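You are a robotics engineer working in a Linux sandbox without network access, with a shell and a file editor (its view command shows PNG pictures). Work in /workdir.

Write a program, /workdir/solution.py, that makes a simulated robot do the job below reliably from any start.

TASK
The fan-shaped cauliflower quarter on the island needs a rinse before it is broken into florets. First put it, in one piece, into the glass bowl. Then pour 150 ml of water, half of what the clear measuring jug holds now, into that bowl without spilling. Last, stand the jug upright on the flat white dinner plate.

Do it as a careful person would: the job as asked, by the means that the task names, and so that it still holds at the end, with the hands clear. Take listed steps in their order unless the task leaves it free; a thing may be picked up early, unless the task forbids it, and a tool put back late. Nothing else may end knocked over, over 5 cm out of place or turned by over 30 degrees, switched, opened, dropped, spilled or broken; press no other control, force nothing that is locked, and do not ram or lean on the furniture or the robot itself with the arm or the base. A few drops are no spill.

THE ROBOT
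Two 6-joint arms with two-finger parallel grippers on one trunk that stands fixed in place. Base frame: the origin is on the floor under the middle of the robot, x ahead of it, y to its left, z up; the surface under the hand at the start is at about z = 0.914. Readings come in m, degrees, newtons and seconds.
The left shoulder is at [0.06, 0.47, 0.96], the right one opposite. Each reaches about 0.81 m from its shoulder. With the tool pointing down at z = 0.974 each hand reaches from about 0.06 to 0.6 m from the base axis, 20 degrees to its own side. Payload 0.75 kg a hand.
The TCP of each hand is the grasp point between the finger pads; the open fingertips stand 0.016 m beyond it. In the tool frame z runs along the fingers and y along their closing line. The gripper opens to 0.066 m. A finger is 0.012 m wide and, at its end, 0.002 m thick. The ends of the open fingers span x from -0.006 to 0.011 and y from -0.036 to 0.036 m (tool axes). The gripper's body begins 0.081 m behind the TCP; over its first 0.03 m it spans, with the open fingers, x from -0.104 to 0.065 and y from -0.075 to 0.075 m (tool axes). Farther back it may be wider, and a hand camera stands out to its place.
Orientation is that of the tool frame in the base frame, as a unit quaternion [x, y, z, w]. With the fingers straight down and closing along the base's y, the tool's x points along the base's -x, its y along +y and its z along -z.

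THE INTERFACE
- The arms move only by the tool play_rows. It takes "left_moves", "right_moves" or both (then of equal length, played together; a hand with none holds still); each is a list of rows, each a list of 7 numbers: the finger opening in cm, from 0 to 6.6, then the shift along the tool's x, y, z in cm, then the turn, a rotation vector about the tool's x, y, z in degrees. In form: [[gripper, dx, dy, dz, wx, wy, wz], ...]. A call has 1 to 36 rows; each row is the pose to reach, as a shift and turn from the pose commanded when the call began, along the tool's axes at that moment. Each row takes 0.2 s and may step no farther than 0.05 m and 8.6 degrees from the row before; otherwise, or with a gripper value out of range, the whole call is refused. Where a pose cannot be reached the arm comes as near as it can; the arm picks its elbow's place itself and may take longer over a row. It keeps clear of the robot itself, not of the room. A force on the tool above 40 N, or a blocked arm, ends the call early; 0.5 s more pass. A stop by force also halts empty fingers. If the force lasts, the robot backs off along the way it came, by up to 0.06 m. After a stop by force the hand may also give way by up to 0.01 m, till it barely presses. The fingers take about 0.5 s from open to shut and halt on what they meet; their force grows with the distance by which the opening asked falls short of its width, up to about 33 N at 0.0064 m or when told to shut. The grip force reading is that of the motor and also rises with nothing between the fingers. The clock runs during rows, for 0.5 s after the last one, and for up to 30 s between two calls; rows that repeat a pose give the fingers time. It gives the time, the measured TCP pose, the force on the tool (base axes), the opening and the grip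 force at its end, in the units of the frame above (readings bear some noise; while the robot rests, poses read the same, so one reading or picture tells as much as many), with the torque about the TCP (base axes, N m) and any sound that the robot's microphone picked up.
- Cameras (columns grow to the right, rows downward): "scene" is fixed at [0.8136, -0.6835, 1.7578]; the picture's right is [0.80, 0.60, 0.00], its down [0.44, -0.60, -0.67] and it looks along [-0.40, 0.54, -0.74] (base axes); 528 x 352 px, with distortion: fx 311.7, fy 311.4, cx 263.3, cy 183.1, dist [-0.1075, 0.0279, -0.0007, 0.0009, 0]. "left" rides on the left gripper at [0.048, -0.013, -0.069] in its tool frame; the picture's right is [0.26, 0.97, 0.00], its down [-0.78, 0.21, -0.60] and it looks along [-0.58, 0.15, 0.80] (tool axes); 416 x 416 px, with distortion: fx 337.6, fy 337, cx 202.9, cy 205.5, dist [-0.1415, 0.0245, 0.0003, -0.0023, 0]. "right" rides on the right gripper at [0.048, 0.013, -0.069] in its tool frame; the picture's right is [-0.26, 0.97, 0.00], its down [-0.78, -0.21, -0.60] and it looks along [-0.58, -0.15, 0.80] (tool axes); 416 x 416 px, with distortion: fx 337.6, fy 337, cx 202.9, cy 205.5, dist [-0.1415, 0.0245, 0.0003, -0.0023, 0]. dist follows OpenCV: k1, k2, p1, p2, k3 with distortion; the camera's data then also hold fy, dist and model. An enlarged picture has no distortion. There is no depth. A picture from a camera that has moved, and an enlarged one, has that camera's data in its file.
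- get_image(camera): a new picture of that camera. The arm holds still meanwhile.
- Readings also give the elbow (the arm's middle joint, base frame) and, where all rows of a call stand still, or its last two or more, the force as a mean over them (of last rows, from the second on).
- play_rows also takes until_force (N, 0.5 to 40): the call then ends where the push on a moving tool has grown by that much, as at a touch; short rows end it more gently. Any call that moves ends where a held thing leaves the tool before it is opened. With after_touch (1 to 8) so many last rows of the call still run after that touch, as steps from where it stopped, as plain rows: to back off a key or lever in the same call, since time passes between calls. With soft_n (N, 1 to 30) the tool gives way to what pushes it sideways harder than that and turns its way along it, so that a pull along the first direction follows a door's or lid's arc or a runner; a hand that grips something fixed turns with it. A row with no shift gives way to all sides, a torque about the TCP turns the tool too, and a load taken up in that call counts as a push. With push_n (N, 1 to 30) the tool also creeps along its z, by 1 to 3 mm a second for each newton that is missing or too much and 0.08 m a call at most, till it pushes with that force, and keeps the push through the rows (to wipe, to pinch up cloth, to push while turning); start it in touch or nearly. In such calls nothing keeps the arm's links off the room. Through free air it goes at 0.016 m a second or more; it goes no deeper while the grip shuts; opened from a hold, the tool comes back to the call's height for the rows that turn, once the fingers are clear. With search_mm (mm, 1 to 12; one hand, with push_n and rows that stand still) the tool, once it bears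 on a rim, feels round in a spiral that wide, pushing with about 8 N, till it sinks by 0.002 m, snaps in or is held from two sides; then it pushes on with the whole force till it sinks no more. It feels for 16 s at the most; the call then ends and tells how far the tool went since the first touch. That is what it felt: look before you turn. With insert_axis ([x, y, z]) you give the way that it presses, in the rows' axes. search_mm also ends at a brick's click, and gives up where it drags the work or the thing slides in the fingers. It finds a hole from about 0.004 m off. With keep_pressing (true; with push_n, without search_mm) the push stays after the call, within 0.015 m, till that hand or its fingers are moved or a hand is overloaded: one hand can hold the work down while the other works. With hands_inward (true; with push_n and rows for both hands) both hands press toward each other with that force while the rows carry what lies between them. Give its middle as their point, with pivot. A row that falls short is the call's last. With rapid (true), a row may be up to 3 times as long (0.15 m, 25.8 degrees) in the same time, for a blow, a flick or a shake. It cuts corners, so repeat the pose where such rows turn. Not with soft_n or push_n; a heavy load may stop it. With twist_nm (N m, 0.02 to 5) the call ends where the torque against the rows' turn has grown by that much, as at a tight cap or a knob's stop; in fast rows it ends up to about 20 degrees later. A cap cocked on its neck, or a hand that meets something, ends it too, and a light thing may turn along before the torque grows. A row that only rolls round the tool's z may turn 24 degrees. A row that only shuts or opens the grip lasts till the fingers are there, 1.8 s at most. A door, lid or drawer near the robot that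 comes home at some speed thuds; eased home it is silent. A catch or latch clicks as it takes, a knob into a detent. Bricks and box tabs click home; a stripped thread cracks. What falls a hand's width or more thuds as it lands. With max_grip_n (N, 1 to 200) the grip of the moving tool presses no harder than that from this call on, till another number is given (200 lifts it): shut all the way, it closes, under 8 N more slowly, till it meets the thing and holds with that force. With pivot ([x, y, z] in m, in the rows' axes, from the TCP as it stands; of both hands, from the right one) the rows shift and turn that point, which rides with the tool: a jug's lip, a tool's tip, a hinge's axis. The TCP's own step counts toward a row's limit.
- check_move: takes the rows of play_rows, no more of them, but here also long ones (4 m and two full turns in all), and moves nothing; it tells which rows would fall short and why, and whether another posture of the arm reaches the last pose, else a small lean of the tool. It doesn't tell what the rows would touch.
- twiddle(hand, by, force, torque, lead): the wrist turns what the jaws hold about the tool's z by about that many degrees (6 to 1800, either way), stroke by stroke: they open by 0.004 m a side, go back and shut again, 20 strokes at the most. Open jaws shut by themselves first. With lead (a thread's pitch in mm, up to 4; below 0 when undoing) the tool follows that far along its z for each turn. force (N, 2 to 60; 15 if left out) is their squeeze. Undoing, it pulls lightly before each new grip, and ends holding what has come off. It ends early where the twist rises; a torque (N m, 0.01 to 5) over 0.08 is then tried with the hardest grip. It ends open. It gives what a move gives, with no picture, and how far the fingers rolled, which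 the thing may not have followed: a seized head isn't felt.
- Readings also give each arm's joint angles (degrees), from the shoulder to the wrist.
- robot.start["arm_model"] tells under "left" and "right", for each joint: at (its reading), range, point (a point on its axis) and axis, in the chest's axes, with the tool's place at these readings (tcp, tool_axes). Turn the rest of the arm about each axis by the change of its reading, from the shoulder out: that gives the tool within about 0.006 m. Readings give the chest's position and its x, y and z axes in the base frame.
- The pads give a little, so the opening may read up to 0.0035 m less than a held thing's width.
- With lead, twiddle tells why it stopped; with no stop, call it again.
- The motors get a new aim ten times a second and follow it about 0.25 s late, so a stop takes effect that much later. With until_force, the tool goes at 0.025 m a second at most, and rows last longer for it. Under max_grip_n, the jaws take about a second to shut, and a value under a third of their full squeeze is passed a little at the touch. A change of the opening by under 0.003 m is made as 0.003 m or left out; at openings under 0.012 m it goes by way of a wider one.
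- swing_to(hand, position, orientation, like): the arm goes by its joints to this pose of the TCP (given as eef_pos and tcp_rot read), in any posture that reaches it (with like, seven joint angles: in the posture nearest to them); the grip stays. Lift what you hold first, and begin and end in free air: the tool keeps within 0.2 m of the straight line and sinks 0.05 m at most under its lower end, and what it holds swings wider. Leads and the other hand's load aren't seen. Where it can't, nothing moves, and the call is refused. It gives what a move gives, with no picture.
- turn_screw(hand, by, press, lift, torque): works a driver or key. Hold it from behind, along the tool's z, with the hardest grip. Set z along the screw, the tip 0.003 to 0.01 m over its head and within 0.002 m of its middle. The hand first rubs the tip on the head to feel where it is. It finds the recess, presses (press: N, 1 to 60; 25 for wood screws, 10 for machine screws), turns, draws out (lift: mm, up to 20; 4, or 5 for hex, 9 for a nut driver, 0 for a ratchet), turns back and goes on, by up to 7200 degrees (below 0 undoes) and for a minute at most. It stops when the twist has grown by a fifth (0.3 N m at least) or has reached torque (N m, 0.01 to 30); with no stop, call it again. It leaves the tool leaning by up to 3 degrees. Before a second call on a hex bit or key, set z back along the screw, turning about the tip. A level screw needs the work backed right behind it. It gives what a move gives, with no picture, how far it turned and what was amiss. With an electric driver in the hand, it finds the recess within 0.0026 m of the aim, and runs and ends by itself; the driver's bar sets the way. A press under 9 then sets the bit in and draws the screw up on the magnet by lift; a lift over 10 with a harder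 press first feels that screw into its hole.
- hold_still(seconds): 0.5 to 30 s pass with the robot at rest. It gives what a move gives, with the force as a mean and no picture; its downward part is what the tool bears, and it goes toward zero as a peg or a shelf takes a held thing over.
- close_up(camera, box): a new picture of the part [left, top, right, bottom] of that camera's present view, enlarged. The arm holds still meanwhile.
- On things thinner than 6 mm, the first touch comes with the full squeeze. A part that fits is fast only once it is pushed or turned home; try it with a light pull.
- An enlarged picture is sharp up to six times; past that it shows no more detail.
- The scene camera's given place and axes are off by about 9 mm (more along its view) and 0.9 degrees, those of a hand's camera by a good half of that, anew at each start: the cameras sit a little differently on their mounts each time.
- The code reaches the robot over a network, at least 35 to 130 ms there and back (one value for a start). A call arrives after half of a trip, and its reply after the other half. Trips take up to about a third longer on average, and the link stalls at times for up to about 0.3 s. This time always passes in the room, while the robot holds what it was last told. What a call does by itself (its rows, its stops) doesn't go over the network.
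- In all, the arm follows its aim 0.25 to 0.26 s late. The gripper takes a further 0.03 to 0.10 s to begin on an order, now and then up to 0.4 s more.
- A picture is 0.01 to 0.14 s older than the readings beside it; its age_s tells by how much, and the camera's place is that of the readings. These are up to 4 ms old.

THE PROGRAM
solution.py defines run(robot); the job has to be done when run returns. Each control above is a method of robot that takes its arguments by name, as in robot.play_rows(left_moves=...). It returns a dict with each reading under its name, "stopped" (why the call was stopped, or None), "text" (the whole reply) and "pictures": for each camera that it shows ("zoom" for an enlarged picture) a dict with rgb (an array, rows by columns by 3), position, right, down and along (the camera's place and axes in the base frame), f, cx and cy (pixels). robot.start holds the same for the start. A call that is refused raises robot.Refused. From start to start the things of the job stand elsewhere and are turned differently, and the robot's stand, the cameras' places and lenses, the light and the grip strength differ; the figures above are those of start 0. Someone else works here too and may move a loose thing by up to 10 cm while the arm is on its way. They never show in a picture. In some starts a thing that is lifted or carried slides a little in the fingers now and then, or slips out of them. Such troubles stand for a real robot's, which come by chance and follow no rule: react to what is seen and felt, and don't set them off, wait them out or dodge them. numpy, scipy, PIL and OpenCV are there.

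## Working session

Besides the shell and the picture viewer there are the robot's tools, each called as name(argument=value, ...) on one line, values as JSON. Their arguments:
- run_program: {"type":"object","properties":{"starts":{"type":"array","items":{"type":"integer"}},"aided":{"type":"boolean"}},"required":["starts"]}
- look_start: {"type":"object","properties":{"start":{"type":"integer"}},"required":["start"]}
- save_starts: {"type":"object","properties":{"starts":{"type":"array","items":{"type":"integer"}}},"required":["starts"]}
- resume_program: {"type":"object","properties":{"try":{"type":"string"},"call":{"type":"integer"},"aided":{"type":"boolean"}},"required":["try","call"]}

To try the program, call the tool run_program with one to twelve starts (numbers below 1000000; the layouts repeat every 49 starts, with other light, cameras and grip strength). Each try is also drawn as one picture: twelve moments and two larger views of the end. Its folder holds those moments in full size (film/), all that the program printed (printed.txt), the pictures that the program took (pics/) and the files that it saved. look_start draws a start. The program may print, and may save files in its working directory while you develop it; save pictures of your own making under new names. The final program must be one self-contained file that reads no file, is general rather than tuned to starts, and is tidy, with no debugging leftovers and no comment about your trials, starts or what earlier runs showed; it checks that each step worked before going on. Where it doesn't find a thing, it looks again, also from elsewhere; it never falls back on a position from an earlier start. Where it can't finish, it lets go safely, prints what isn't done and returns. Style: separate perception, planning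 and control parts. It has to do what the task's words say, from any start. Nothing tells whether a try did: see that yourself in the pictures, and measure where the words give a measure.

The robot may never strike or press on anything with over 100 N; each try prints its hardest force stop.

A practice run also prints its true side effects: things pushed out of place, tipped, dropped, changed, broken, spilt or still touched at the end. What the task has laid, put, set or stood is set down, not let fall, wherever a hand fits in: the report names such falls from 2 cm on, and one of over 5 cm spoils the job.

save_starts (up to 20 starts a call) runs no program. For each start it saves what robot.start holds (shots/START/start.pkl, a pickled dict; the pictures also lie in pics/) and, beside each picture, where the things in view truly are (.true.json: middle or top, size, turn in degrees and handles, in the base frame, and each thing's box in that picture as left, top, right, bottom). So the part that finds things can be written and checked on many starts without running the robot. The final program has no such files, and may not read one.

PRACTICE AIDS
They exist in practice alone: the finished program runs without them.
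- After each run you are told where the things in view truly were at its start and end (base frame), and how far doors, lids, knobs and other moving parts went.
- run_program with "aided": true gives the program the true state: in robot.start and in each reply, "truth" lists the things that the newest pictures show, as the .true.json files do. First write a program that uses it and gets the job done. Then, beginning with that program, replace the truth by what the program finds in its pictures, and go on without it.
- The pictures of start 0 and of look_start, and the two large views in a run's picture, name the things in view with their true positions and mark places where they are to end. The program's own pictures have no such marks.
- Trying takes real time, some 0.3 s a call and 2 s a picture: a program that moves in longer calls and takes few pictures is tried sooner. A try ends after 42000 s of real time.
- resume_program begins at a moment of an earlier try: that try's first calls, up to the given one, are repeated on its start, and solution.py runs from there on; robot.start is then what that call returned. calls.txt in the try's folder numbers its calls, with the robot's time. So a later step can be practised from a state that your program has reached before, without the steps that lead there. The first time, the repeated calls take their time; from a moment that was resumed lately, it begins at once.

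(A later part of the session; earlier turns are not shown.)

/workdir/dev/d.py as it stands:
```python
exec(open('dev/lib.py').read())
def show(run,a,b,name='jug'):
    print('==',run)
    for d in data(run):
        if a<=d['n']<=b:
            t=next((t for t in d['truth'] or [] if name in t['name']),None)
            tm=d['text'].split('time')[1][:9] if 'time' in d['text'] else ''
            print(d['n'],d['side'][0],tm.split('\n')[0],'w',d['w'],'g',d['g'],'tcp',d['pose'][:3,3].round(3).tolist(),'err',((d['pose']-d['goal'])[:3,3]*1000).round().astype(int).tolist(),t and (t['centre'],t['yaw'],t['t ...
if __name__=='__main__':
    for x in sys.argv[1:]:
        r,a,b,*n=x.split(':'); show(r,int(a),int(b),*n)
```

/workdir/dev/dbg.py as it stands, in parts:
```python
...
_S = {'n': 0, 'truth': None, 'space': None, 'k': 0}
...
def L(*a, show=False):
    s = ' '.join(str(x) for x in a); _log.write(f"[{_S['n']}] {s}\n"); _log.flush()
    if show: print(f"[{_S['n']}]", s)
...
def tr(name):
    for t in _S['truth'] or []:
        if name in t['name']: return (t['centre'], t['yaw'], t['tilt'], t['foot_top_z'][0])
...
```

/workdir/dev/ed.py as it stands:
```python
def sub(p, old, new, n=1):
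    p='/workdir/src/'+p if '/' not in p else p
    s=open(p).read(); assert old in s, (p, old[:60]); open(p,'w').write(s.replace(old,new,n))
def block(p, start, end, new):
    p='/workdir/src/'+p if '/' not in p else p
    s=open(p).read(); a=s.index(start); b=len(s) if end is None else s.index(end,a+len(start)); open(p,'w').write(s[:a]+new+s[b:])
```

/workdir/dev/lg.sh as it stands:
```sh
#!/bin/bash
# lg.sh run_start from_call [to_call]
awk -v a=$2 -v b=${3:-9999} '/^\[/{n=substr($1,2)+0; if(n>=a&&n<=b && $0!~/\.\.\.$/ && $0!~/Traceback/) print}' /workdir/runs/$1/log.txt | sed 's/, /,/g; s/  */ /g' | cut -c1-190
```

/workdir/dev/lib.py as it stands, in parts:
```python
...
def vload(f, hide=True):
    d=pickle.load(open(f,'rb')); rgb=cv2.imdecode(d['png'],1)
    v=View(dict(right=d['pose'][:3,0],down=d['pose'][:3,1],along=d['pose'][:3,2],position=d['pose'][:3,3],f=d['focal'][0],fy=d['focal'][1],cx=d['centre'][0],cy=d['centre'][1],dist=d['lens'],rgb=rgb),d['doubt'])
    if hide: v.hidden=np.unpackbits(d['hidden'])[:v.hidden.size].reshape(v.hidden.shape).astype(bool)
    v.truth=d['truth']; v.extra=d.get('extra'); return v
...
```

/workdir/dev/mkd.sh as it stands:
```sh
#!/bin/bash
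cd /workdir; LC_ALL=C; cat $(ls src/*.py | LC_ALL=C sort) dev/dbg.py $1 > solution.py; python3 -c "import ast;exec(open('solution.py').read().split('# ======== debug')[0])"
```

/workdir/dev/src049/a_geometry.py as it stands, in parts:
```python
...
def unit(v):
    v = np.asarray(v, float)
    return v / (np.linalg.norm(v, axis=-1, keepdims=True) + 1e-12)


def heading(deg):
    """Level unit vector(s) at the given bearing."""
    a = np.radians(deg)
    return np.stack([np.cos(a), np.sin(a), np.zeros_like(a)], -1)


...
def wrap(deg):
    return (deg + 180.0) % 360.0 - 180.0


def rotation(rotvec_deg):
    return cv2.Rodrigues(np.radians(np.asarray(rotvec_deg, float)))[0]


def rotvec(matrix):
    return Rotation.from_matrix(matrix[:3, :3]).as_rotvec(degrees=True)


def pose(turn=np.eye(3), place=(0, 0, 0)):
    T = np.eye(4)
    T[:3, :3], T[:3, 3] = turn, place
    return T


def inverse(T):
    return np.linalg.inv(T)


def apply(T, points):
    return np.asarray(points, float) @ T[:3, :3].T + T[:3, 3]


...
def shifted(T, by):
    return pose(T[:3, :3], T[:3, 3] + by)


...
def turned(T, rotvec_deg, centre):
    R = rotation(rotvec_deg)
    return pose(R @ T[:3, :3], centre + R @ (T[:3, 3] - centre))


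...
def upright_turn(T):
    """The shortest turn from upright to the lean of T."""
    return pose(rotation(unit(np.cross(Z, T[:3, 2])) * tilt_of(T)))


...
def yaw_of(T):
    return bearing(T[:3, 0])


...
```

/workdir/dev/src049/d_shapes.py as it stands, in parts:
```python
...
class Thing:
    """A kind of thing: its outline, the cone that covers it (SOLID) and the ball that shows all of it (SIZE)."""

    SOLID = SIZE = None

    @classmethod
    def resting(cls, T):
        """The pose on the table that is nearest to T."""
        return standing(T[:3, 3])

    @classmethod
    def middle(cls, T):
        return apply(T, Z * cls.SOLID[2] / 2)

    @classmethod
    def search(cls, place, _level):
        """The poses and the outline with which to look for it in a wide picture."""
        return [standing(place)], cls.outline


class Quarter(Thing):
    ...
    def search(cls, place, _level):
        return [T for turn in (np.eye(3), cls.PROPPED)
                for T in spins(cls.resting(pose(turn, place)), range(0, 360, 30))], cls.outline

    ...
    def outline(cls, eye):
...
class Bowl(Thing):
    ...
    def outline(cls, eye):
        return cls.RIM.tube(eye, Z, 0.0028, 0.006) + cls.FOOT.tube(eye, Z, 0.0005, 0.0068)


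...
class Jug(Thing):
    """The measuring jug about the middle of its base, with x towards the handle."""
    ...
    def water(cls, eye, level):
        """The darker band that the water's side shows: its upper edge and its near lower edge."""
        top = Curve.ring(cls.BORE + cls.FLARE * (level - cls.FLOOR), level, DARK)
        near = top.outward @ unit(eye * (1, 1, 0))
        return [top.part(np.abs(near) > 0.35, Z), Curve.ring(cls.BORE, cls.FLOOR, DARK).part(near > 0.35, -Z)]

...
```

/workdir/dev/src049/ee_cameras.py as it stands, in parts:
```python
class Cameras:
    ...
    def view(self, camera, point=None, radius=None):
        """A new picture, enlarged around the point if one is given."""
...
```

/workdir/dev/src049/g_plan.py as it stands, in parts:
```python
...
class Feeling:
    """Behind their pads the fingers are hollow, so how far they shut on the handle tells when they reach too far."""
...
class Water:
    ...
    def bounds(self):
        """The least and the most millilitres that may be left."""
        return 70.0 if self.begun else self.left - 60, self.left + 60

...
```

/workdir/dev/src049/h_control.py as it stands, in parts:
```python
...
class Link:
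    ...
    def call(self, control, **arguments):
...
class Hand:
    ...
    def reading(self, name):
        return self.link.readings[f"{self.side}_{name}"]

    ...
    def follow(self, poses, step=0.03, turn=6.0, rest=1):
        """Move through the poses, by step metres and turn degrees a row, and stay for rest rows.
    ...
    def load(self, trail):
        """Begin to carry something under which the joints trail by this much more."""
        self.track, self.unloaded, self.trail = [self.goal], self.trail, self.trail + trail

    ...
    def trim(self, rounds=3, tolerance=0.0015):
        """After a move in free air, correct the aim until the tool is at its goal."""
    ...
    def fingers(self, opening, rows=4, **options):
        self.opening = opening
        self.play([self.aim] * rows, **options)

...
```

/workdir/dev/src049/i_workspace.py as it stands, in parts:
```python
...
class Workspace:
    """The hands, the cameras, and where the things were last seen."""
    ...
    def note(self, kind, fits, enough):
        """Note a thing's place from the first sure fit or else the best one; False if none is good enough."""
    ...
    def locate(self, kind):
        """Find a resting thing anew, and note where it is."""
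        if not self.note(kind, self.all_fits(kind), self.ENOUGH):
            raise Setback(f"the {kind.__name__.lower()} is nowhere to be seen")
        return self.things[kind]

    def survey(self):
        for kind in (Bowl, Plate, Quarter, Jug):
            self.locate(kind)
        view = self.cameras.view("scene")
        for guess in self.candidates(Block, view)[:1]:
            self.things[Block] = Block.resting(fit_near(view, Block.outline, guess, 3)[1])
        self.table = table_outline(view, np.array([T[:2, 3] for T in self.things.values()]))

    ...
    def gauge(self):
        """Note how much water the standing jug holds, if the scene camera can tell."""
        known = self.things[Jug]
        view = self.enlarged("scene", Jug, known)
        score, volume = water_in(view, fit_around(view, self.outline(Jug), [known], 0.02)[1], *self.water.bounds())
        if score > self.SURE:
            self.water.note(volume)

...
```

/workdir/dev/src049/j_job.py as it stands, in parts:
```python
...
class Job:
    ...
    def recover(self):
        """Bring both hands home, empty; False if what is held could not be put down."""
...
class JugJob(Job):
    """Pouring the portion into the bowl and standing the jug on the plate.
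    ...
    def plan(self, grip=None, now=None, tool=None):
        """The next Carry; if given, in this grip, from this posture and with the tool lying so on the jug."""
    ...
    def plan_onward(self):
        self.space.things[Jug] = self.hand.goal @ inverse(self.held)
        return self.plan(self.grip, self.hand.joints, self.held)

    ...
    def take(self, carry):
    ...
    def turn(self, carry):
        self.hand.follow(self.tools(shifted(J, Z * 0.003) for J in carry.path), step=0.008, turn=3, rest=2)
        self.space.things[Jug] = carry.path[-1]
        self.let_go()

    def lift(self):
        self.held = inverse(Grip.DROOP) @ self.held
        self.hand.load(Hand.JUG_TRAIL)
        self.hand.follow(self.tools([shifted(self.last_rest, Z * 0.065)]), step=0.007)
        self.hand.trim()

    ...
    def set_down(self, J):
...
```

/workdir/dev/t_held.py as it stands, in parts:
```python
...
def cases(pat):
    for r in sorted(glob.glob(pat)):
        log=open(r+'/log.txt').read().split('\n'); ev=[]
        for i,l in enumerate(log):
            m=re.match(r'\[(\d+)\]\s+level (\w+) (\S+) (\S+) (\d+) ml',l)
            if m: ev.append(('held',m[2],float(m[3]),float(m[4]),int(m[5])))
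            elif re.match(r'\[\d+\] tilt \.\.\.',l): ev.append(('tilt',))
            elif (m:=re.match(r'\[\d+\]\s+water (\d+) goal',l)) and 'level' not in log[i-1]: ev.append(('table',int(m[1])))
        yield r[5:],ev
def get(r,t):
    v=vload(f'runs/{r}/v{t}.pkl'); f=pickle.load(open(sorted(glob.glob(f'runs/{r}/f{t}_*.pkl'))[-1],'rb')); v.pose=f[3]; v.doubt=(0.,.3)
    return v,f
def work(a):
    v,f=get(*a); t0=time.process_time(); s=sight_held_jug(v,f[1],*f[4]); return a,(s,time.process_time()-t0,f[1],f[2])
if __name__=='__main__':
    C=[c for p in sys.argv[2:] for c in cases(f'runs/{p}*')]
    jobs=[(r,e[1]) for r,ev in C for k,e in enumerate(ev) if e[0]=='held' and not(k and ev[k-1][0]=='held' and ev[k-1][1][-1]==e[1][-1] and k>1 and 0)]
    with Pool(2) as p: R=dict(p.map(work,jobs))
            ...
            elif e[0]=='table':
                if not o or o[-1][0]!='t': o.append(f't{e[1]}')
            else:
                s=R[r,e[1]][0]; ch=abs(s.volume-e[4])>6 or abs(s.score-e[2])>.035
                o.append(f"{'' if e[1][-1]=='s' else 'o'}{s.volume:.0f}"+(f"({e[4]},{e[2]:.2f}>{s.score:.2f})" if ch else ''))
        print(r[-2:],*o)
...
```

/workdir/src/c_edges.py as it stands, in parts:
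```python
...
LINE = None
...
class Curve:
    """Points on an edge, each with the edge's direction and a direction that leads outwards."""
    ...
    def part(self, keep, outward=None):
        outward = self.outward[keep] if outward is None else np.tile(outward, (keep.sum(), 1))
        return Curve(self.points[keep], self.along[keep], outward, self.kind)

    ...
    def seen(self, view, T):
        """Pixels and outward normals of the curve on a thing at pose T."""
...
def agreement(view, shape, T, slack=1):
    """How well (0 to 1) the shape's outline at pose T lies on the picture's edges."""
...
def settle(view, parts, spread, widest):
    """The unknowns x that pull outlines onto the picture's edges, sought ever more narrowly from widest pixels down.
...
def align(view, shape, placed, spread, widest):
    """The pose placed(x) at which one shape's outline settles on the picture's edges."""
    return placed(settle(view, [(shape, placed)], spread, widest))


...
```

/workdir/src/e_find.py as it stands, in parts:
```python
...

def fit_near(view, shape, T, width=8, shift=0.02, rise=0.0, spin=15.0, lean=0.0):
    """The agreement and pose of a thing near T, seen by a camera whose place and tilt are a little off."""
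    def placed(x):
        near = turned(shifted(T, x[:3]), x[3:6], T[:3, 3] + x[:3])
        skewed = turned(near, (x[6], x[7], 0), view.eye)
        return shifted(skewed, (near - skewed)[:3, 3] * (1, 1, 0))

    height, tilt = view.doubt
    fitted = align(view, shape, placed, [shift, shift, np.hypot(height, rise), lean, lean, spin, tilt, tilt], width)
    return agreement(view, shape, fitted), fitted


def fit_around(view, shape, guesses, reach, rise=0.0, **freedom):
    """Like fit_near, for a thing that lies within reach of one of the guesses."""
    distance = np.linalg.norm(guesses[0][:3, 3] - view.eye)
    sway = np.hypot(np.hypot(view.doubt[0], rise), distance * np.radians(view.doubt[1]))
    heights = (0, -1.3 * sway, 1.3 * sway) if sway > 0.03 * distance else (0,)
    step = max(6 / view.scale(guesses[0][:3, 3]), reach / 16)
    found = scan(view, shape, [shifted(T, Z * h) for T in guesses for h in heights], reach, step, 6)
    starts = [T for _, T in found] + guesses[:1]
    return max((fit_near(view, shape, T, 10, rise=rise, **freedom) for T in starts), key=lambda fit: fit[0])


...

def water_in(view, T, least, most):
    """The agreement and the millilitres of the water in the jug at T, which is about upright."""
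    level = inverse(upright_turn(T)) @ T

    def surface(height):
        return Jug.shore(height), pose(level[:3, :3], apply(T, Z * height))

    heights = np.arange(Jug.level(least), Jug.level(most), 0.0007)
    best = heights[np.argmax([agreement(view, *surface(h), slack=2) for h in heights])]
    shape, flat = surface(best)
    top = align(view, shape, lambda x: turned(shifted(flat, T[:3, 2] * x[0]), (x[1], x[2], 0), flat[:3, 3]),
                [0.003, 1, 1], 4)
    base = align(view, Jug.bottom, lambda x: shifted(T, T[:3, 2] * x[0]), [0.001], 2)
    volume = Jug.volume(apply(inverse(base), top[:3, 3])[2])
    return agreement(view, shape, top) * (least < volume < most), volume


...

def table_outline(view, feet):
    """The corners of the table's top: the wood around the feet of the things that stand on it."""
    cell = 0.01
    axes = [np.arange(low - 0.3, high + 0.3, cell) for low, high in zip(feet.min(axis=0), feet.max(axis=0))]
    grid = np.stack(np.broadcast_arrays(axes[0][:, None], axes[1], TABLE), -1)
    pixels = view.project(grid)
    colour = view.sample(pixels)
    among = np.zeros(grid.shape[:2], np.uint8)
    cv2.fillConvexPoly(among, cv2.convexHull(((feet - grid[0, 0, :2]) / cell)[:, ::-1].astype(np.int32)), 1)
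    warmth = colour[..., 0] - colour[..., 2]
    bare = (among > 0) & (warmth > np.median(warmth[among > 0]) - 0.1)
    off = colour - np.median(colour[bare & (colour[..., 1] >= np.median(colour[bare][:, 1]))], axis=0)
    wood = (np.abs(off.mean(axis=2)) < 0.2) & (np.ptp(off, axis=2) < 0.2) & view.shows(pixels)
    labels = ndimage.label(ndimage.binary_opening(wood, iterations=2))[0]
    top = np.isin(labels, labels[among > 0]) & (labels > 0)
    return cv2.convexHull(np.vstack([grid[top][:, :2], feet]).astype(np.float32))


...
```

```bash
cd /workdir; cat > /tmp/e.py <<'E'
exec(open('dev/ed.py').read())
sub('src/d_shapes.py','''    @classmethod
    def with_shore(''','''    @classmethod
    def far_floor(cls, eye):
        """The floor's far edge, which shows through the water's surface."""
        ring = Curve.ring(cls.BORE - 0.0012, cls.FLOOR, LINE, 120)
        return [ring.part(ring.outward @ unit(eye * (1, 1, 0)) < -0.6)]

    @classmethod
    def with_shore(''')
block('src/e_find.py','def fit_near(','def fit_around(','''def latitude(view, T, shift=0.02, rise=0.0, spin=15.0, lean=0.0):
    """The poses, as a function of eight unknowns, and their spread, of a thing near T that a camera sees askew."""
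    def placed(x):
        near = turned(shifted(T, x[:3]), x[3:6], T[:3, 3] + x[:3])
        skewed = turned(near, (x[6], x[7], 0), view.eye)
        return shifted(skewed, (near - skewed)[:3, 3] * (1, 1, 0))

    height, tilt = view.doubt
    return placed, [shift, shift, np.hypot(height, rise), lean, lean, spin, tilt, tilt]


def fit_near(view, shape, T, width=8, **freedom):
    """The agreement and pose of a thing near T."""
    fitted = align(view, shape, *latitude(view, T, **freedom), width)
    return agreement(view, shape, fitted), fitted


''')
block('src/e_find.py','def water_in(','def table_outline(','''def under_water(T, surface, eye):
    """The pose at which a thing seems to be below a level water surface with this point in it."""
    sine = np.hypot(*unit(eye - surface)[:2])
    scale = np.sqrt((1 - sine ** 2) / (1.333 ** 2 - sine ** 2))
    return pose(np.diag([1, 1, scale]), Z * surface[2] * (1 - scale)) @ T


Sighting = collections.namedtuple("Sighting", "score pose water_score volume eye")
UNSEEN = Sighting(0.0, None, 0.0, None, None)


def sight_water(view, T, least, most, **freedom):
    """A Sighting of the jug near T, about upright, and of the millilitres in it."""
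    placed, spread = latitude(view, T, **freedom)

    def surface(J, level):
        return pose((inverse(upright_turn(J)) @ J)[:3, :3], apply(J, Z * level))

    levels = np.arange(Jug.level(least), Jug.level(most), 0.0007)
    level = max(levels, key=lambda h: agreement(view, Jug.shore(h), surface(T, h), slack=2))
    parts = [(Jug.outline, placed),
             (Jug.shore(level), lambda x: surface(placed(x), level + x[-1])),
             (Jug.far_floor, lambda x: under_water(placed(x), apply(placed(x), Z * (level + x[-1])), view.eye))]
    x = settle(view, parts, spread + [0.004], 4)
    jug, shore, floor = (agreement(view, shape, at(x)) for shape, at in parts)
    volume = Jug.volume(level + x[-1])
    return Sighting(jug, placed(x), (0.75 * shore + 0.25 * floor) * (least < volume < most), volume, view.eye)


def sight_held_jug(view, guess, least, most):
    """A Sighting of the jug near the guess, from which it may lean away in the fingers.

    It is first sought with water in it, as the shore may pass for the base.
    """
    freedom = dict(rise=0.025, lean=6.0, spin=6.0)

    def sighting(start, width):
        return sight_water(view, fit_near(view, Jug.outline, start, width, **freedom)[1], least, most, **freedom)

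    def quality(seen):
        return seen.score + 0.5 * seen.water_score

    best = max((sighting(fit_around(view, Jug.with_shore(Jug.level(volume)), [guess], 0.045, **freedom)[1], 4)
                for volume in np.arange(most - 60, least + 20, -55)), key=quality)
    base = pose(guess[:3, :3], best.pose[:3, 3])
    leans = [(0, 0, 0)] + list(6 * heading(np.arange(0, 360, 60)))
    return max([best] + [sighting(base @ pose(rotation(lean)), 6) for lean in leans], key=quality)


''')
sub('src/i_workspace.py','''        score, volume = water_in(view, fit_around(view, self.outline(Jug), [known], 0.02)[1], *self.water.bounds())
        if score > self.SURE:
            self.water.note(volume)''','''        seen = sight_water(view, fit_around(view, self.outline(Jug), [known], 0.02)[1], *self.water.bounds())
        if seen.water_score > self.SURE:
            self.water.note(seen.volume)''')
E
python3 /tmp/e.py; python3 - <<'E'
s=open('/workdir/dev/t_held.py').read()
s=s.replace("ev.append(('table',int(m[1])))","ev.append(('table',log[i-1].split()[2],int(m[1])))").replace("and 'level' not in log[i-1]","and 'fit' in log[i-1]")
s=s.replace("""def work(a):
""","""def work(a):
    f=pickle.load(open(sorted(glob.glob(f'runs/{a[0]}/f{a[1]}_*.pkl'))[-1],'rb'))
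    if f[0]!='held':
        v=vload(f'runs/{a[0]}/v{a[1]}.pkl'); return a,(sight_water(v,f[2][1],70,360),0,f[1],f[2])
""")
s=s.replace("if e[0]=='held' and not(k and ev[k-1][0]=='held' and ev[k-1][1][-1]==e[1][-1] and k>1 and 0)]","if e[0]=='held' or e[0]=='table' and (k==0 or ev[k-1][0]!='table' or k==len(ev)-1 or ev[k+1][0]!='table')]")
s=s.replace("if not o or o[-1][0]!='t': o.append(f't{e[1]}')","if (r,e[1]) in R: o.append(f't{R[r,e[1]][0].volume:.0f}')")
s=s.replace("""+(f"({e[4]},{e[2]:.2f}>{s.score:.2f})" if ch else ''))""","""+(f"({s.score:.2f},{s.water_score:.2f})" if min(s.score,s.water_score-.1)<.6 else ''))""")
open('/workdir/dev/t_held.py','w').write(s)
E
export OMP_NUM_THREADS=1 OPENBLAS_NUM_THREADS=1; time python3 dev/t_held.py joint 048 049
```

```text
61 t306 t300 249(0.48,0.54) t301 t298 255(0.41,0.62) t300 t304 300(0.54,0.73) 300(0.54,0.73) / 161(0.48,0.58) o190(0.56,0.80) 206 / 176 174(0.60,0.83) / 164(0.56,0.87) o152 157 o150 / 145 147 130(0.59,0.68) t134
62 t306 t307 299(0.59,0.66) o302 300(0.59,0.67) o303 / 259(0.65,0.60) o249 246(0.64,0.65) / 176(0.61,0.67) o178 175(0.63,0.68) o177 / 153(0.65,0.67) 153 147 t144
64 t303 t303 312 312 / 220 220 / 175 176 / 167 167 / 130(0.69,0.67) 132(0.70,0.68) t119 t119 105 t109
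65 t309 t302 308 o303 307 o305 / 251 253 / 182 182 / 153 153 147 t142
66 t295 t289 309(0.68,0.69) 307(0.67,0.68) / 199 200 / 165 166 / 147 148 / 138 138 139 t143
67 t305 t299 305 306 / 236 236 / 179 181 / 164 165 / 146 146 140 t137
68 t310 t305 302 301 / 255 256 / 202 203 / 172 170 / 157 159 158 165 t165
70 t300 t298 309 309 o307 / 267(0.68,0.69) o261 262(0.66,0.68) o261 / 188 190 / 162 163 / 151 149 / 136 138 145 t139
71 t300 t306 306 306 / 257 257 / 176 176 / 169(0.60,0.83) 168 / 146 144 149 t147
75 t306 t306 309 312 / 218 217 / 167 167 / 149 148 143 155 t153
76 t305 t303 288 288 / 190 193 / 173 174 / 162 161
77 t309 t305 317(0.41,0.20) t303 t304 305 307 / 295 294 / 208 208 208 / 177 178 179 t164
78 t302 t301 299 301
79 t308 t309 299 o306(0.61,0.60) 299 o304(0.60,0.61) / 285 285 / 203 204 / 171 172 / 154 154 161 t164
80 t306 t307 308 307 / 227 226 / 175 173 / 153 151 139 t142
82 t297 t302 309 311 / 283 283 / 174 171 /
83 t303 t297 296 295 / 212 212 / 158 157 154 t152
84 t307 t305 308 308(0.59,0.74) o300(0.57,0.78) t302 t302 305 306 / 227 226 / 164 167 / 139 o136 138(0.60,0.89) o137 138 o137 130 t131
85 t302 t302 307 308 / 209 206 / 187 185 / 172 173 / 161 161 153 t152
86 t304 t301 309 309 / 299 298 / 230 230 / 171 174 / 162 162 / 127 127 / 113 113 104 t55
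87 t296 t301 299 300 o300(0.62,0.69) / 262 263 / 191 192 / 164 o172(0.62,0.68) 164 o171 159 t159
88 t307 t305 299 300 / 237 236 / 175 177 / 158 157 149 t155
89 t309 t303 311 272(0.49,0.45) o305(0.57,0.78) / 247 247 / 182 182 / 159 157 142 t135
91 t307 t304 311(0.58,0.77) 310(0.58,0.77) / 243 242 / 185 o102(0.43,0.49) 185 o182(0.64,0.65) / 160 160 153 t152
time 1.4446432711257309
real	4m17.913s
user	8m18.861s
sys	0m4.091s
```

```bash
cd /workdir; cat dev/x3.py; grep -h "width\|take ok" runs/04[89]_*/log.txt | awk '/width/{printf "%s ", $3*1000} /take ok/{printf "| "}' | fold -w 200; echo; cat > dev/x12.py <<'E'
OFFS=[0.0,0.0035,0.0065]
_td=Feeling.too_deep
def _exp(robot):
    sp=Workspace(robot); sp.survey(); _S['space']=sp
    for off in OFFS:
        Feeling.too_deep=classmethod(lambda c,w,off=off:_td(w)-off)
        job=JugJob(sp)
        for _ in range(6):
            try:
                job.last_rest=sp.locate(Jug); job.take(job.plan())
                if job.grip.carries: break
                job.turn(job.plan_onward())
            except Setback as e: print('sb',str(e)[:30]); job.recover()
        else: return
        h,J=job.hand,job.last_rest; out=[f'off {off} {h.side[0]} g{h.reading("grip_force"):.0f} w{h.width*1000:.1f}']; r0=[None]
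        sp.cameras.view(h.side); G=job.held
        def note(tag=''):
            t=tr('jug'); E=h.pose@inverse(G); b=np.array(t[0])+.0845*heading(t[1]); r=(apply(inverse(E),b)-(.0965,0,.072))*1000*(1,np.sign(G[1,2]),1)
            if r0[0] is None: r0[0]=r
            d=r-r0[0]; out.append(f"{tag}{h.width*1000:.1f} t{t[2]:.0f} y{wrap(t[1]-yaw_of(E))*np.sign(G[1,2]):.0f} out{d[1]:.0f} z{d[2]:.0f}")
        try:
            note(); job.lift(); note('up '); sp.cameras.view(h.side)
            def at(a): return shifted(turned(J,-J[:3,1]*a,apply(J,(0,0,.06))),Z*(.065+a*.0005))@job.held
            for c in range(4):
                h.follow([at(a) for a in np.arange(4,53,4)]); sp.link.call('hold_still',seconds=3)
                h.follow([at(a) for a in np.arange(48,-1,-4)],rest=2); h.trim(1); note()
            sp.cameras.view(h.side); job.set_down(J)
        except Setback as e: note('LOST' if h.width<.003 else str(e)[:30]); job.recover()
        print(' | '.join(out))
        if tr('jug')[2]>20: return
def run(robot):
    _S['truth'] = robot.start.get('truth')
    try: _exp(robot)
    except Exception: L(_tb.format_exc()); print(_tb.format_exc()[-300:])
E
dev/mkd.sh dev/x12.py
```

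```text
def run(robot):
    _S['truth'] = robot.start.get('truth')
    try:
        space = Workspace(robot); space.survey(); job = JugJob(space); print(job.complete()); _end()
    except Exception: L(_tb.format_exc()); L(_tb.format_exc().strip().split('\n')[-1][:150], show=True)
5.2 | 5.6 | 8.6 10 | 9.6 8.4 9.6 | 9.2 6.8 9.6 | 5.1 | 9.3 6.8 9.9 | 8.6 9.9 | 9.7 9 10.1 | 9.7 9.7 9.7 | 8.6 9.7 | 5.1 | 9.9 9.5 9.5 | 9.9 8.5 9.9 | 8.8 9.9 | 9.6 8 10 | 6.8 10 | 6.8 9.6 | 8.8 10 | 9
.6 8.4 9.6 | 9.8 9.1 9.8 | 3.8 | 9.4 8.3 10.1 | 8.5 9.8 | 3.5 | 9.9 9.8 9.8 | 8.3 9.9 | 9.9 8.3 9.9 | 3.9 | 9.2 6.9 10.1 | 9.9 8.3 9.9 | 10 7.6 10 | 10 8.6 10 | 9.5 8.4 9.7 | 3.6 | 8.8 9.9 | 9.3 8.4 9
.6 | 5.2 | 9.6 8.3 9.6 | 4.9 9.9 | 8.6 9.6 | 9.7 8.9 9.7 | 8.6 10.5 | 10 8.6 10 | 8.4 10 | 9.5 8.4 10.5 | 9.7 8.4 9.7 | 0 0 9.7 8.6 9.7 | 5.9 10.2 | 5.3 | 10.2 8.9 10.6 | 8.3 9.9 | 7.7 9.9 | 5.7 | 9.7
 8.1 9.7 | 9.7 9.5 9.7 | 4.5 | 9 9.8 | 4.3 | 9.9 9.2 9.7 | 4.1 | 9 9.9 | 9.7 8.8 9.7 | 8.7 9.9 | 4.6 | 9.4 8.5 9.9 | 5.1 | 9.2 8 9.9 | 9.4 7.6 9.9 | 7.5 9.9 | 8.3 9.9 | 9.6 8.4 9.9 | 9.9 9.3 9.6 | 9.6
 8.7 9.6 | 4 | 5.5 | 9.2 7.7 10 | 9.7 8.8 9.7 | 5.9 | 8.4 9.9 | 9.7 8.6 9.7 | 9.9 9 10.1 | 6.4 9.9 | 8.6 9.8 | 4.2 | 9.8 8.7 9.8 | 9.2 8.1 9.8 | 9.5 8.4 9.5 | 
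```

run_program(starts=[82,87,88,89], aided=true)

```text
start 82: the program ran to its end; ended at 380 s after 206 calls; force stops 0; side effects: something was spilt; picture: runs/050_start82/film.png
truly, at the start (base frame, m): cored cauliflower quarter middle [0.506, 0.431, 0.976], turned -90.0 degrees; glass bowl middle [0.459, 0.265, 0.961], turned -90.0 degrees; measuring jug middle [0.384, 0.049, 0.986], turned -19.0 degrees; dinner plate middle [0.41, -0.22, 0.926], turned -90.0 degrees; cauliflower floret middle [0.487, 0.397, 0.954], turned -90.0 degrees; cauliflower floret middle [0.469, 0.416, 0.943], turned -90.0 degrees; cauliflower floret middle [0.535, 0.413, 0.968], turned -90.0 degrees; cauliflower floret middle [0.465, 0.456, 0.947], turned -90.0 degrees; cauliflower floret middle [0.48, 0.481, 0.968], turned -90.0 degrees; cauliflower floret middle [0.525, 0.429, 0.942], turned -90.0 degrees; cauliflower floret middle [0.51, 0.466, 0.947], turned -90.0 degrees
truly, at the end (base frame, m): cored cauliflower quarter middle [0.506, 0.431, 0.976], turned -90.0 degrees; glass bowl middle [0.459, 0.265, 0.961], turned -90.0 degrees; measuring jug middle [0.442, -0.021, 0.986], turned -33.0 degrees; dinner plate middle [0.41, -0.22, 0.926], turned -90.0 degrees; cauliflower floret middle [0.487, 0.397, 0.954], turned -90.0 degrees; cauliflower floret middle [0.469, 0.416, 0.943], turned -90.0 degrees; cauliflower floret middle [0.535, 0.413, 0.968], turned -90.0 degrees; cauliflower floret middle [0.465, 0.456, 0.947], turned -90.0 degrees; cauliflower floret middle [0.48, 0.481, 0.968], turned -90.0 degrees; cauliflower floret middle [0.525, 0.429, 0.942], turned -90.0 degrees; cauliflower floret middle [0.51, 0.466, 0.947], turned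 -90.0 degrees
71 row 17 (left hand): the held thing left the tool;
off 0.0 l g24 w10.1 | 10.1 t0 y2 out0 z0 | up 10.9 t8 y5 out2 z-30 | 10.1 t5 y4 out2 z-25 | 9.8 t6 y3 out5 z-31 | LOST0.0 t2 y-58 out-61 z-89
129 row 11 (right hand): the held thing left the tool
off 0.0035 r g23 w9.8 | 9.8 t0 y1 out0 z0 | LOST0.0 t0 y31 out57 z-95
off 0.0065 r g23 w9.8 | 9.8 t1 y-1 out0 z0 | up 9.8 t4 y1 out2 z-4 | 9.8 t3 y2 out2 z-3 | 9.8 t3 y2 out2 z-3 | 9.8 t3 y2 out2 z-3 | 9.0 t3 y2 out-1 z-6

start 87: the program ran to its end; ended at 412 s after 216 calls; force stops 0; side effects: none; picture: runs/050_start87/film.png
truly, at the start (base frame, m): cored cauliflower quarter middle [0.606, 0.431, 0.976], turned -90.0 degrees; glass bowl middle [0.559, 0.265, 0.961], turned -90.0 degrees; measuring jug middle [0.435, 0.055, 0.986], turned -3.0 degrees; dinner plate middle [0.481, -0.206, 0.926], turned -1.0 degrees
truly, at the end (base frame, m): cored cauliflower quarter middle [0.606, 0.431, 0.976], turned -90.0 degrees; glass bowl middle [0.559, 0.265, 0.961], turned -90.0 degrees; measuring jug middle [0.39, 0.044, 0.986], turned -112.0 degrees; dinner plate middle [0.481, -0.206, 0.926], turned -1.0 degrees
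off 0.0 l g22 w9.7 | 9.7 t0 y1 out0 z0 | up 10.5 t4 y7 out1 z-2 | 10.3 t4 y6 out2 z-2 | 10.3 t4 y5 out2 z-3 | 10.5 t5 y4 out1 z-4 | 10.5 t5 y4 out2 z-4
off 0.0035 l g22 w10.0 | 10.0 t0 y1 out0 z0 | up 11.0 t4 y4 out-0 z-5 | 11.0 t5 y4 out-1 z-7 | 11.0 t4 y3 out-0 z-7 | 11.0 t5 y3 out-0 z-8 | 11.0 t5 y4 out-0 z-8
off 0.0065 l g23 w10.0 | 10.0 t0 y1 out0 z0 | up 10.5 t5 y5 out-0 z-8 | 10.5 t5 y4 out-1 z-7 | 10.5 t5 y5 out-1 z-8 | 10.5 t5 y5 out-0 z-7 | 10.5 t5 y5 out-1 z-7

start 88: the program ran to its end; ended at 409 s after 209 calls; force stops 0; side effects: none; picture: runs/050_start88/film.png
truly, at the start (base frame, m): cored cauliflower quarter middle [0.506, 0.381, 0.976], turned -90.0 degrees; glass bowl middle [0.459, 0.215, 0.961], turned -90.0 degrees; measuring jug middle [0.356, -0.026, 0.986], turned -45.0 degrees; dinner plate middle [0.372, -0.285, 0.926], turned 0.0 degrees; cauliflower leaf middle [0.469, 0.335, 0.943], turned -90.0 degrees; cauliflower floret middle [0.487, 0.347, 0.954], turned -90.0 degrees; cauliflower floret middle [0.469, 0.366, 0.943], turned -90.0 degrees; cauliflower floret middle [0.465, 0.406, 0.947], turned -90.0 degrees; cauliflower floret middle [0.535, 0.363, 0.968], turned -90.0 degrees; cauliflower floret middle [0.48, 0.431, 0.968], turned -90.0 degrees; cauliflower floret middle [0.525, 0.379, 0.942], turned -90.0 degrees
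truly, at the end (base frame, m): cored cauliflower quarter middle [0.506, 0.381, 0.976], turned -90.0 degrees; glass bowl middle [0.459, 0.215, 0.961], turned -90.0 degrees; measuring jug middle [0.339, -0.023, 0.986], turned -138.0 degrees; dinner plate middle [0.372, -0.285, 0.926], turned 0.0 degrees; cauliflower floret middle [0.487, 0.347, 0.954], turned -90.0 degrees; cauliflower floret middle [0.469, 0.366, 0.943], turned -90.0 degrees; cauliflower floret middle [0.465, 0.406, 0.947], turned -90.0 degrees; cauliflower floret middle [0.535, 0.363, 0.968], turned -90.0 degrees; cauliflower floret middle [0.48, 0.431, 0.968], turned -90.0 degrees; cauliflower floret middle [0.525, 0.379, 0.942], turned -90.0 degrees
off 0.0 l g24 w9.7 | 9.7 t0 y1 out0 z0 | up 9.9 t2 y4 out1 z-0 | 9.9 t2 y4 out0 z-2 | 9.9 t2 y4 out-0 z-1 | 9.9 t2 y4 out-0 z-1 | 9.9 t3 y5 out1 z-1
off 0.0035 l g24 w9.9 | 9.9 t0 y2 out0 z0 | up 10.3 t4 y3 out-0 z-7 | 10.3 t4 y3 out-1 z-6 | 10.3 t4 y3 out0 z-7 | 10.3 t4 y3 out-1 z-7 | 10.3 t4 y3 out-0 z-8
off 0.0065 l g24 w9.9 | 9.9 t0 y1 out0 z0 | up 10.3 t4 y1 out-1 z-7 | 10.3 t4 y1 out-0 z-8 | 10.3 t4 y1 out-1 z-7 | 10.3 t4 y1 out-1 z-8 | 10.3 t4 y1 out-0 z-8

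start 89: the program ran to its end; ended at 453 s after 169 calls; force stops 0; side effects: none; picture: runs/050_start89/film.png
truly, at the start (base frame, m): cored cauliflower quarter middle [0.456, 0.281, 0.976], turned -90.0 degrees; glass bowl middle [0.446, 0.094, 0.961], turned 87.0 degrees; measuring jug middle [0.334, -0.128, 0.986], turned -168.0 degrees; dinner plate middle [0.36, -0.37, 0.926], turned -90.0 degrees; cauliflower floret middle [0.43, 0.331, 0.968], turned -90.0 degrees; cauliflower floret middle [0.415, 0.306, 0.947], turned -90.0 degrees; cauliflower floret middle [0.46, 0.316, 0.947], turned -90.0 degrees; cauliflower floret middle [0.419, 0.266, 0.943], turned -90.0 degrees; cauliflower floret middle [0.437, 0.247, 0.954], turned -90.0 degrees; cauliflower floret middle [0.485, 0.263, 0.968], turned -90.0 degrees
truly, at the end (base frame, m): cored cauliflower quarter middle [0.456, 0.281, 0.976], turned -90.0 degrees; glass bowl middle [0.446, 0.094, 0.961], turned 87.0 degrees; measuring jug middle [0.318, -0.138, 0.986], turned -175.0 degrees; dinner plate middle [0.36, -0.37, 0.926], turned -90.0 degrees; cauliflower floret middle [0.43, 0.331, 0.968], turned -90.0 degrees; cauliflower floret middle [0.415, 0.306, 0.947], turned -90.0 degrees; cauliflower floret middle [0.46, 0.316, 0.947], turned -90.0 degrees; cauliflower floret middle [0.419, 0.266, 0.943], turned -90.0 degrees; cauliflower floret middle [0.437, 0.247, 0.954], turned -90.0 degrees; cauliflower floret middle [0.485, 0.263, 0.968], turned -90.0 degrees; cauliflower crumb middle [0.654, -0.327, 0.994], turned -90.0 degrees
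off 0.0 r g20 w10.2 | 10.2 t0 y1 out0 z0 | up 11.2 t7 y8 out0 z-8 | 11.2 t7 y8 out1 z-9 | 11.2 t8 y8 out2 z-10 | 11.4 t8 y7 out1 z-10 | 11.2 t9 y7 out2 z-11
off 0.0035 l g20 w10.1 | 10.1 t0 y1 out0 z0 | up 10.6 t6 y6 out2 z-7 | 10.2 t5 y6 out3 z-5 | 10.2 t5 y4 out1 z-6 | 10.2 t5 y5 out2 z-6 | 10.2 t5 y5 out2 z-6
off 0.0065 r g20 w10.1 | 10.1 t0 y1 out0 z0 | up 10.4 t6 y5 out3 z-8 | 10.2 t6 y5 out2 z-8 | 10.2 t6 y5 out2 z-7 | 10.2 t5 y5 out2 z-6 | 10.2 t5 y4 out1 z-7
```

```bash
cd /workdir; python3 dev/d.py 050_start82:52:72 050_start82:126:130 | cut -c1-150; grep -h STOP runs/048_start76/log.txt; n=$(grep -h STOP runs/048_start76/log.txt | head -1 | sed 's/^\[//; s/\].*//'); python3 dev/d.py 048_start76:$((n-9)):$((n+1)); dev/lg.sh 048_start76 $((n-25)) $((n+12)) | grep "plan\|Plate\|Jug" ; grep -h "STOP" runs/047_*/log.txt
```

```text
== 050_start82
52 l : 81.3 w 0.0182 g 0.0 tcp [0.37, -0.022, 0.989] err [2, -1, -1] ([0.376, 0.048, 0.986], -103.0, 0, 0.914) 
53 l : 82.5 w 0.0182 g 0.1 tcp [0.359, -0.02, 0.99] err [1, 0, 0] ([0.376, 0.048, 0.986], -103.0, 0, 0.914) 
54 l : 84.8 w 0.0101 g 23.6 tcp [0.358, -0.019, 0.99] err [1, 0, 0] ([0.376, 0.049, 0.987], -103.0, 0, 0.914) 
56 l : 89.3 w 0.0109 g 23.1 tcp [0.354, -0.02, 1.069] err [-4, 1, 12] ([0.368, 0.047, 1.034], -99.0, 9, 0.945) 
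57 l : 90.3 w 0.0109 g 22.7 tcp [0.358, -0.019, 1.064] err [0, 1, 7] ([0.373, 0.048, 1.03], -100.0, 8, 0.944) 
58 l : 91.3 w 0.0109 g 23.0 tcp [0.358, -0.02, 1.054] err [0, 0, -3] ([0.373, 0.048, 1.022], -100.0, 7, 0.937) 
59 l : 92.3 w 0.0109 g 23.5 tcp [0.358, -0.021, 1.057] err [0, 0, -1] ([0.372, 0.047, 1.023], -99.0, 8, 0.937) 
61 l : 97.2 w 0.0098 g 23.1 tcp [0.371, 0.029, 1.151] err [0, -1, -2] ([0.372, 0.049, 1.075], -98.0, 53, 0.957) 
63 l : 106.1 w 0.0101 g 23.0 tcp [0.358, -0.02, 1.055] err [0, 0, -2] ([0.375, 0.049, 1.026], -101.0, 5, 0.946) 
64 l : 107.1 w 0.0101 g 22.6 tcp [0.358, -0.02, 1.059] err [0, 0, 2] ([0.374, 0.049, 1.03], -101.0, 5, 0.949) 
65 l : 112.0 w 0.0101 g 23.0 tcp [0.373, 0.03, 1.152] err [2, 0, -1] ([0.372, 0.048, 1.074], -96.0, 55, 0.956) 
67 l : 120.9 w 0.0098 g 23.3 tcp [0.359, -0.021, 1.058] err [1, 0, 1] ([0.381, 0.046, 1.023], -102.0, 6, 0.939) 
68 l : 121.9 w 0.0098 g 22.5 tcp [0.358, -0.021, 1.059] err [0, -1, 2] ([0.379, 0.046, 1.024], -102.0, 6, 0.941) 
69 l : 126.7 w 0.0087 g 23.2 tcp [0.372, 0.03, 1.152] err [2, 0, -1] ([0.379, 0.042, 1.07], -98.0, 55, 0.952) 
71 l : 134.6 w 0.0 g 18.1 tcp [0.356, -0.018, 1.08] err [-2, 2, 23] ([0.375, -0.003, 0.988], -164.0, 2, 0.913) STOP
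72 l : 136.4 w 0.033 g 0.0 tcp [0.356, -0.018, 1.08] err [0, 0, 0] ([0.389, 0.001, 0.986], -3.0, 0, 0.914) 
== 050_start82
126 r : 214.5 w 0.0182 g 0.0 tcp [0.472, -0.04, 1.002] err [0, -1, 0] ([0.396, -0.001, 0.986], -24.0, 0, 0.914) 
127 r : 216.9 w 0.0098 g 22.7 tcp [0.472, -0.04, 1.003] err [0, -2, 0] ([0.396, -0.001, 0.987], -24.0, 0, 0.914) 
129 r : 220.2 w 0.0 g 16.9 tcp [0.47, -0.04, 1.096] err [-3, -1, 26] ([0.447, -0.004, 0.986], 7.0, 0, 0.914) STOP
130 r : 222.0 w 0.033 g 0.0 tcp [0.47, -0.04, 1.096] err [0, 0, 0] ([0.447, -0.004, 0.986], 7.0, 0, 0.914) 
[291] STOP stopped in row 12 (right hand): the held thing left the tool; the commanded pose is now the measured one
== 048_start76
282 r : 470.3 w 0.0187 g 0.2 tcp [0.413, -0.068, 0.983] err [0, 1, 1] None 
283 r : 471.2 w 0.0187 g 0.1 tcp [0.414, -0.069, 0.982] err [1, 0, 0] None 
284 r : 473.6 w 0.0096 g 33.0 tcp [0.413, -0.069, 0.982] err [0, 0, 0] None 
285 r : 476.4 w 0.0096 g 33.1 tcp [0.41, -0.07, 1.056] err [-3, 0, 7] None 
286 r : 477.3 w 0.0096 g 33.2 tcp [0.412, -0.069, 1.058] err [-1, 0, 9] None 
287 r : 478.3 w 0.0096 g 33.0 tcp [0.413, -0.071, 1.048] err [1, -1, -1] None 
288 r : 479.3 w 0.0096 g 32.9 tcp [0.413, -0.07, 1.046] err [0, -1, -3] None 
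290 r : 481.1 w 0.0096 g 33.3 tcp [0.413, -0.07, 1.047] err [0, 0, -2] None 
291 r : 484.5 w 0.0 g 26.0 tcp [0.383, -0.215, 1.057] err [28, 126, 8] None STOP
292 r : 486.3 w 0.033 g 0.0 tcp [0.383, -0.215, 1.057] err [0, 0, 0] None 
[268] fit 268r Jug 0.59 [0.516,-0.04,0.909] yaw -166 tilt 1.0 d [18,-2,-5] [-1.0,0.1,-3.8]
[269] fit 269s Jug 0.71 [0.498,-0.038,0.891] yaw -162 tilt 0.7 d [0,0,-23] [-0.1,-0.7,0.0]
[269] plan right handle None [0.45,-0.306,0.922] yaw -165 tilt 0.0 h 0.07
[274] fit 274r Jug 0.55 [0.502,-0.032,0.907] yaw -164 tilt 3.3 d [-6,4,-4] [1.0,3.1,1.4]
[289] fit 289s Plate 0.83 [0.447,-0.314,0.891] yaw 0 tilt 1.0 d [0,0,-23] [-0.2,-0.9,0.5]
[289] plan right handle None [0.447,-0.314,0.922] yaw -165 tilt 0.0 h 0.07
[298] fit 298s Jug 0.29 [0.45,-0.083,0.971] yaw 10 tilt 0.5 d [-54,-46,-8] [-0.3,-0.7,171.8]
[300] fit 300s Jug 0.40 [0.212,0.377,0.903] yaw -58 tilt 0.9 d [-18,2,-11] [-1.1,-0.1,103.7]
[301] fit 301s Jug 0.39 [0.186,-0.449,0.883] yaw -132 tilt 1.6 d [-39,-9,-31] [-0.8,-1.4,29.5]
[302] fit 302s Jug 0.44 [0.241,-0.442,0.887] yaw 157 tilt 1.1 d [-69,-12,-27] [0.9,-0.7,-40.7]
[224] STOP stopped in row 13 (right hand): the held thing left the tool; the commanded pose is now the measured one
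[77] STOP stopped in row 30 (left hand): the held thing left the tool; the commanded pose is now the measured one
```

```bash
cd /workdir; cat > /tmp/t.py <<'E'
exec(open('dev/lib.py').read())
import re
R=pickle.load(open('/tmp/held_joint.pkl','rb'))
for r in sorted(glob.glob('runs/04[89]_*')):
    log=open(r+'/log.txt').read().split('\n'); o=[]; vol=None
    for l in log:
        if m:=re.match(r'\[\d+\]\s+level (\w+)',l):
            s=R[r[5:],m[1]][0]; vol=s[3]; sag=rotvec(inverse(R[r[5:],m[1]][2])@s[1])[1]
        elif m:=re.search(r'REL .* slid (\S+).*chg \[(\S+), (\S+), .* w (\S+)',l): o.append(f'{vol:.0f}(sag{float(m[3]):.1f}|{sag:.1f} w{float(m[4])*1000:.1f})')
        elif m:=re.search(r'next (\S+)',l): o.append('@'+m[1])
        elif m:=re.search(r'take ok .* g=(\d+)',l): o.append('|g'+m[1])
    print(r[-2:],*o)
E
python3 /tmp/t.py
```

```text
61 |g15 |g15 |g26 |g25 |g26 300(sag0.7|-0.1 w10.0) @65.3 206(sag0.0|-0.0 w9.6) @67.8 174(sag-0.1|0.1 w9.6) @69.2 150(sag-0.2|0.2 w9.6) @69.9 147(sag0.0|0.0 w9.6) 130(sag-0.3|-0.4 w9.6)
62 |g14 |g23 303(sag-2.4|-2.3 w10.1) @64.6 246(sag2.4|2.5 w9.9) @68.5 177(sag2.0|2.1 w9.7) @69.6 153(sag3.2|3.0 w9.7) |g23 147(sag0.6|0.7 w9.7)
64 |g27 |g27 312(sag-0.4|-0.6 w10.1) @64.5 220(sag0.6|0.3 w9.7) @67.3 176(sag0.7|0.4 w9.7) @68.3 167(sag0.5|0.2 w9.4) @69.1 132(sag-3.6|-5.1 w8.6) |g27 105(sag-0.7|-0.2 w9.7)
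65 |g16 |g32 |g33 305(sag1.0|0.7 w9.9) @65.1 253(sag0.1|1.3 w9.9) @68.0 182(sag0.2|1.0 w9.5) @69.4 153(sag0.3|1.0 w9.5) |g32 147(sag0.6|0.9 w9.5)
66 |g33 |g33 |g33 |g33 307(sag-2.3|-3.1 w9.6) @65.6 200(sag1.2|1.0 w9.6) @68.2 166(sag0.8|0.8 w9.6) @69.4 148(sag0.9|0.8 w9.6) @70.0 138(sag1.2|0.9 w9.6) |g33 139(sag-0.7|-1.8 w9.6)
67 |g25 |g15 |g25 306(sag-1.7|-1.7 w9.9) @65.1 236(sag1.0|1.4 w9.7) @68.4 181(sag0.7|1.0 w9.5) @69.7 165(sag0.7|0.9 w9.5) @70.3 146(sag0.8|1.0 w9.5) |g26 140(sag3.0|2.9 w9.7)
68 |g14 |g24 301(sag-4.1|-4.1 w10.6) @64.8 256(sag1.3|1.3 w9.9) @69.0 203(sag1.9|2.0 w9.8) @71.4 170(sag3.0|3.1 w9.8) @72.6 158(sag3.8|2.9 w9.6) |g24 165(sag0.1|-0.1 w9.8)
70 |g20 |g12 |g21 307(sag-4.9|-5.0 w10.6) @65.3 261(sag1.5|1.5 w10.1) @70.0 190(sag3.2|3.0 w9.9) @72.1 163(sag3.7|3.3 w9.9) @73.0 149(sag3.6|3.4 w9.9) @73.6 138(sag3.5|3.6 w9.7) |g21 145(sag-1.7|-1.6 w9.4)
71 |g25 |g26 306(sag-1.8|-2.1 w10.0) @64.9 257(sag1.2|1.0 w9.7) @68.9 176(sag1.6|1.5 w9.7) @69.9 168(sag1.9|1.6 w9.7) @70.6 144(sag1.8|1.4 w9.5) |g26 149(sag-0.2|-0.3 w9.7)
75 |g16 |g32 312(sag0.1|0.1 w9.6) @64.9 217(sag-0.2|0.0 w9.5) @67.8 167(sag-0.1|0.1 w9.5) @68.9 143(sag0.0|0.2 w9.5) |g32 155(sag2.0|1.8 w9.5)
76 |g16 |g32 |g33 288(sag-1.7|-2.0 w9.9) @64.7 193(sag0.6|0.4 w9.6) @66.3 174(sag1.0|1.0 w9.6) @67.2 161(sag0.9|0.7 w9.6) |g33
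77 |g24 |g23 |g24 |g23 |g23 |g24 307(sag-2.2|-4.1 w11.1) @64.3 294(sag2.9|2.9 w10.0) @69.8 208(sag0.9|4.3 w9.7) @71.2 178(sag-0.3|2.2 w10.0) 179(sag1.8|2.6 w10.0)
78 |g33 301(sag-4.5|-4.5 w8.2)
79 |g20 |g18 |g20 304(sag-6.2|-6.4 w10.9) @64.7 285(sag2.6|2.6 w10.6) @70.3 204(sag5.4|5.1 w9.9) @72.4 172(sag5.5|4.5 w9.6) @73.1 154(sag4.5|4.6 w9.6) |g19 161(sag1.4|1.5 w9.6)
80 |g32 |g17 |g33 307(sag1.3|1.3 w9.7) @64.8 226(sag0.8|0.6 w9.7) @68.4 173(sag0.8|0.6 w9.5) @69.4 151(sag-0.0|-0.8 w9.5) |g33 139(sag-0.4|-0.5 w9.7)
82 |g14 |g23 311(sag-5.9|-6.1 w11.2) @65.7 283(sag1.6|1.6 w10.1) @71.9 171(sag-0.2|-0.3 w9.0) @73.1
83 |g15 |g25 |g15 |g24 295(sag1.3|1.0 w9.9) @64.8 212(sag-0.4|-0.5 w9.7) @67.4 157(sag-0.2|-0.4 w9.7) |g24 154(sag1.0|1.8 w9.5)
84 |g25 |g15 |g25 300(sag0.0|-1.5 w9.9) |g15 |g26 306(sag0.2|0.7 w9.7) @65.3 226(sag0.5|0.8 w9.7) @68.9 167(sag0.5|0.6 w9.4) @69.9 137(sag-1.1|-2.4 w9.7) |g26 130(sag0.5|0.0 w9.7)
85 |g30 308(sag-0.9|-0.8 w9.9) @65.0 206(sag1.1|1.7 w9.5) @67.4 185(sag1.6|2.1 w9.5) @68.7 173(sag1.8|2.3 w9.5) @69.3 161(sag2.1|2.4 w9.5) |g29 153(sag2.4|0.6 w9.5)
86 |g21 |g22 309(sag-7.0|-7.2 w11.8) @65.1 298(sag4.3|4.0 w10.5) @71.7 230(sag6.1|5.2 w10.2) @75.4 174(sag6.5|6.8 w9.6) @76.4 162(sag5.0|5.2 w9.6) @77.4 127(sag0.4|5.8 w9.3) @78.7 113(sag6.0|6.1 w9.3) |g22 104(sag-4.9|-5.1 w9.9)
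87 |g13 |g12 |g22 300(sag-3.1|-3.5 w10.5) @65.3 263(sag2.0|2.7 w10.0) @69.9 192(sag3.1|4.0 w9.7) @71.4 171(sag3.2|3.4 w9.7) |g22 159(sag-0.5|0.4 w9.7)
88 |g14 |g23 300(sag-0.1|-0.2 w9.9) @64.7 236(sag0.2|0.8 w9.9) @68.2 177(sag1.3|1.1 w9.7) @69.0 157(sag0.5|0.8 w9.7) |g23 149(sag2.5|2.6 w9.7)
89 |g19 |g19 305(sag-0.9|-8.5 w11.7) @65.0 247(sag0.1|-0.3 w9.9) @69.2 182(sag1.1|0.8 w9.8) @70.6 157(sag1.0|0.6 w9.8) |g20 142(sag-1.4|-1.1 w9.6)
91 |g17 |g33 |g33 310(sag1.0|1.6 w9.8) @65.0 242(sag0.8|1.5 w9.8) @68.7 182(sag0.8|0.9 w9.5) @69.9 160(sag1.1|1.2 w9.5) |g32 153(sag0.7|1.0 w9.5)
```

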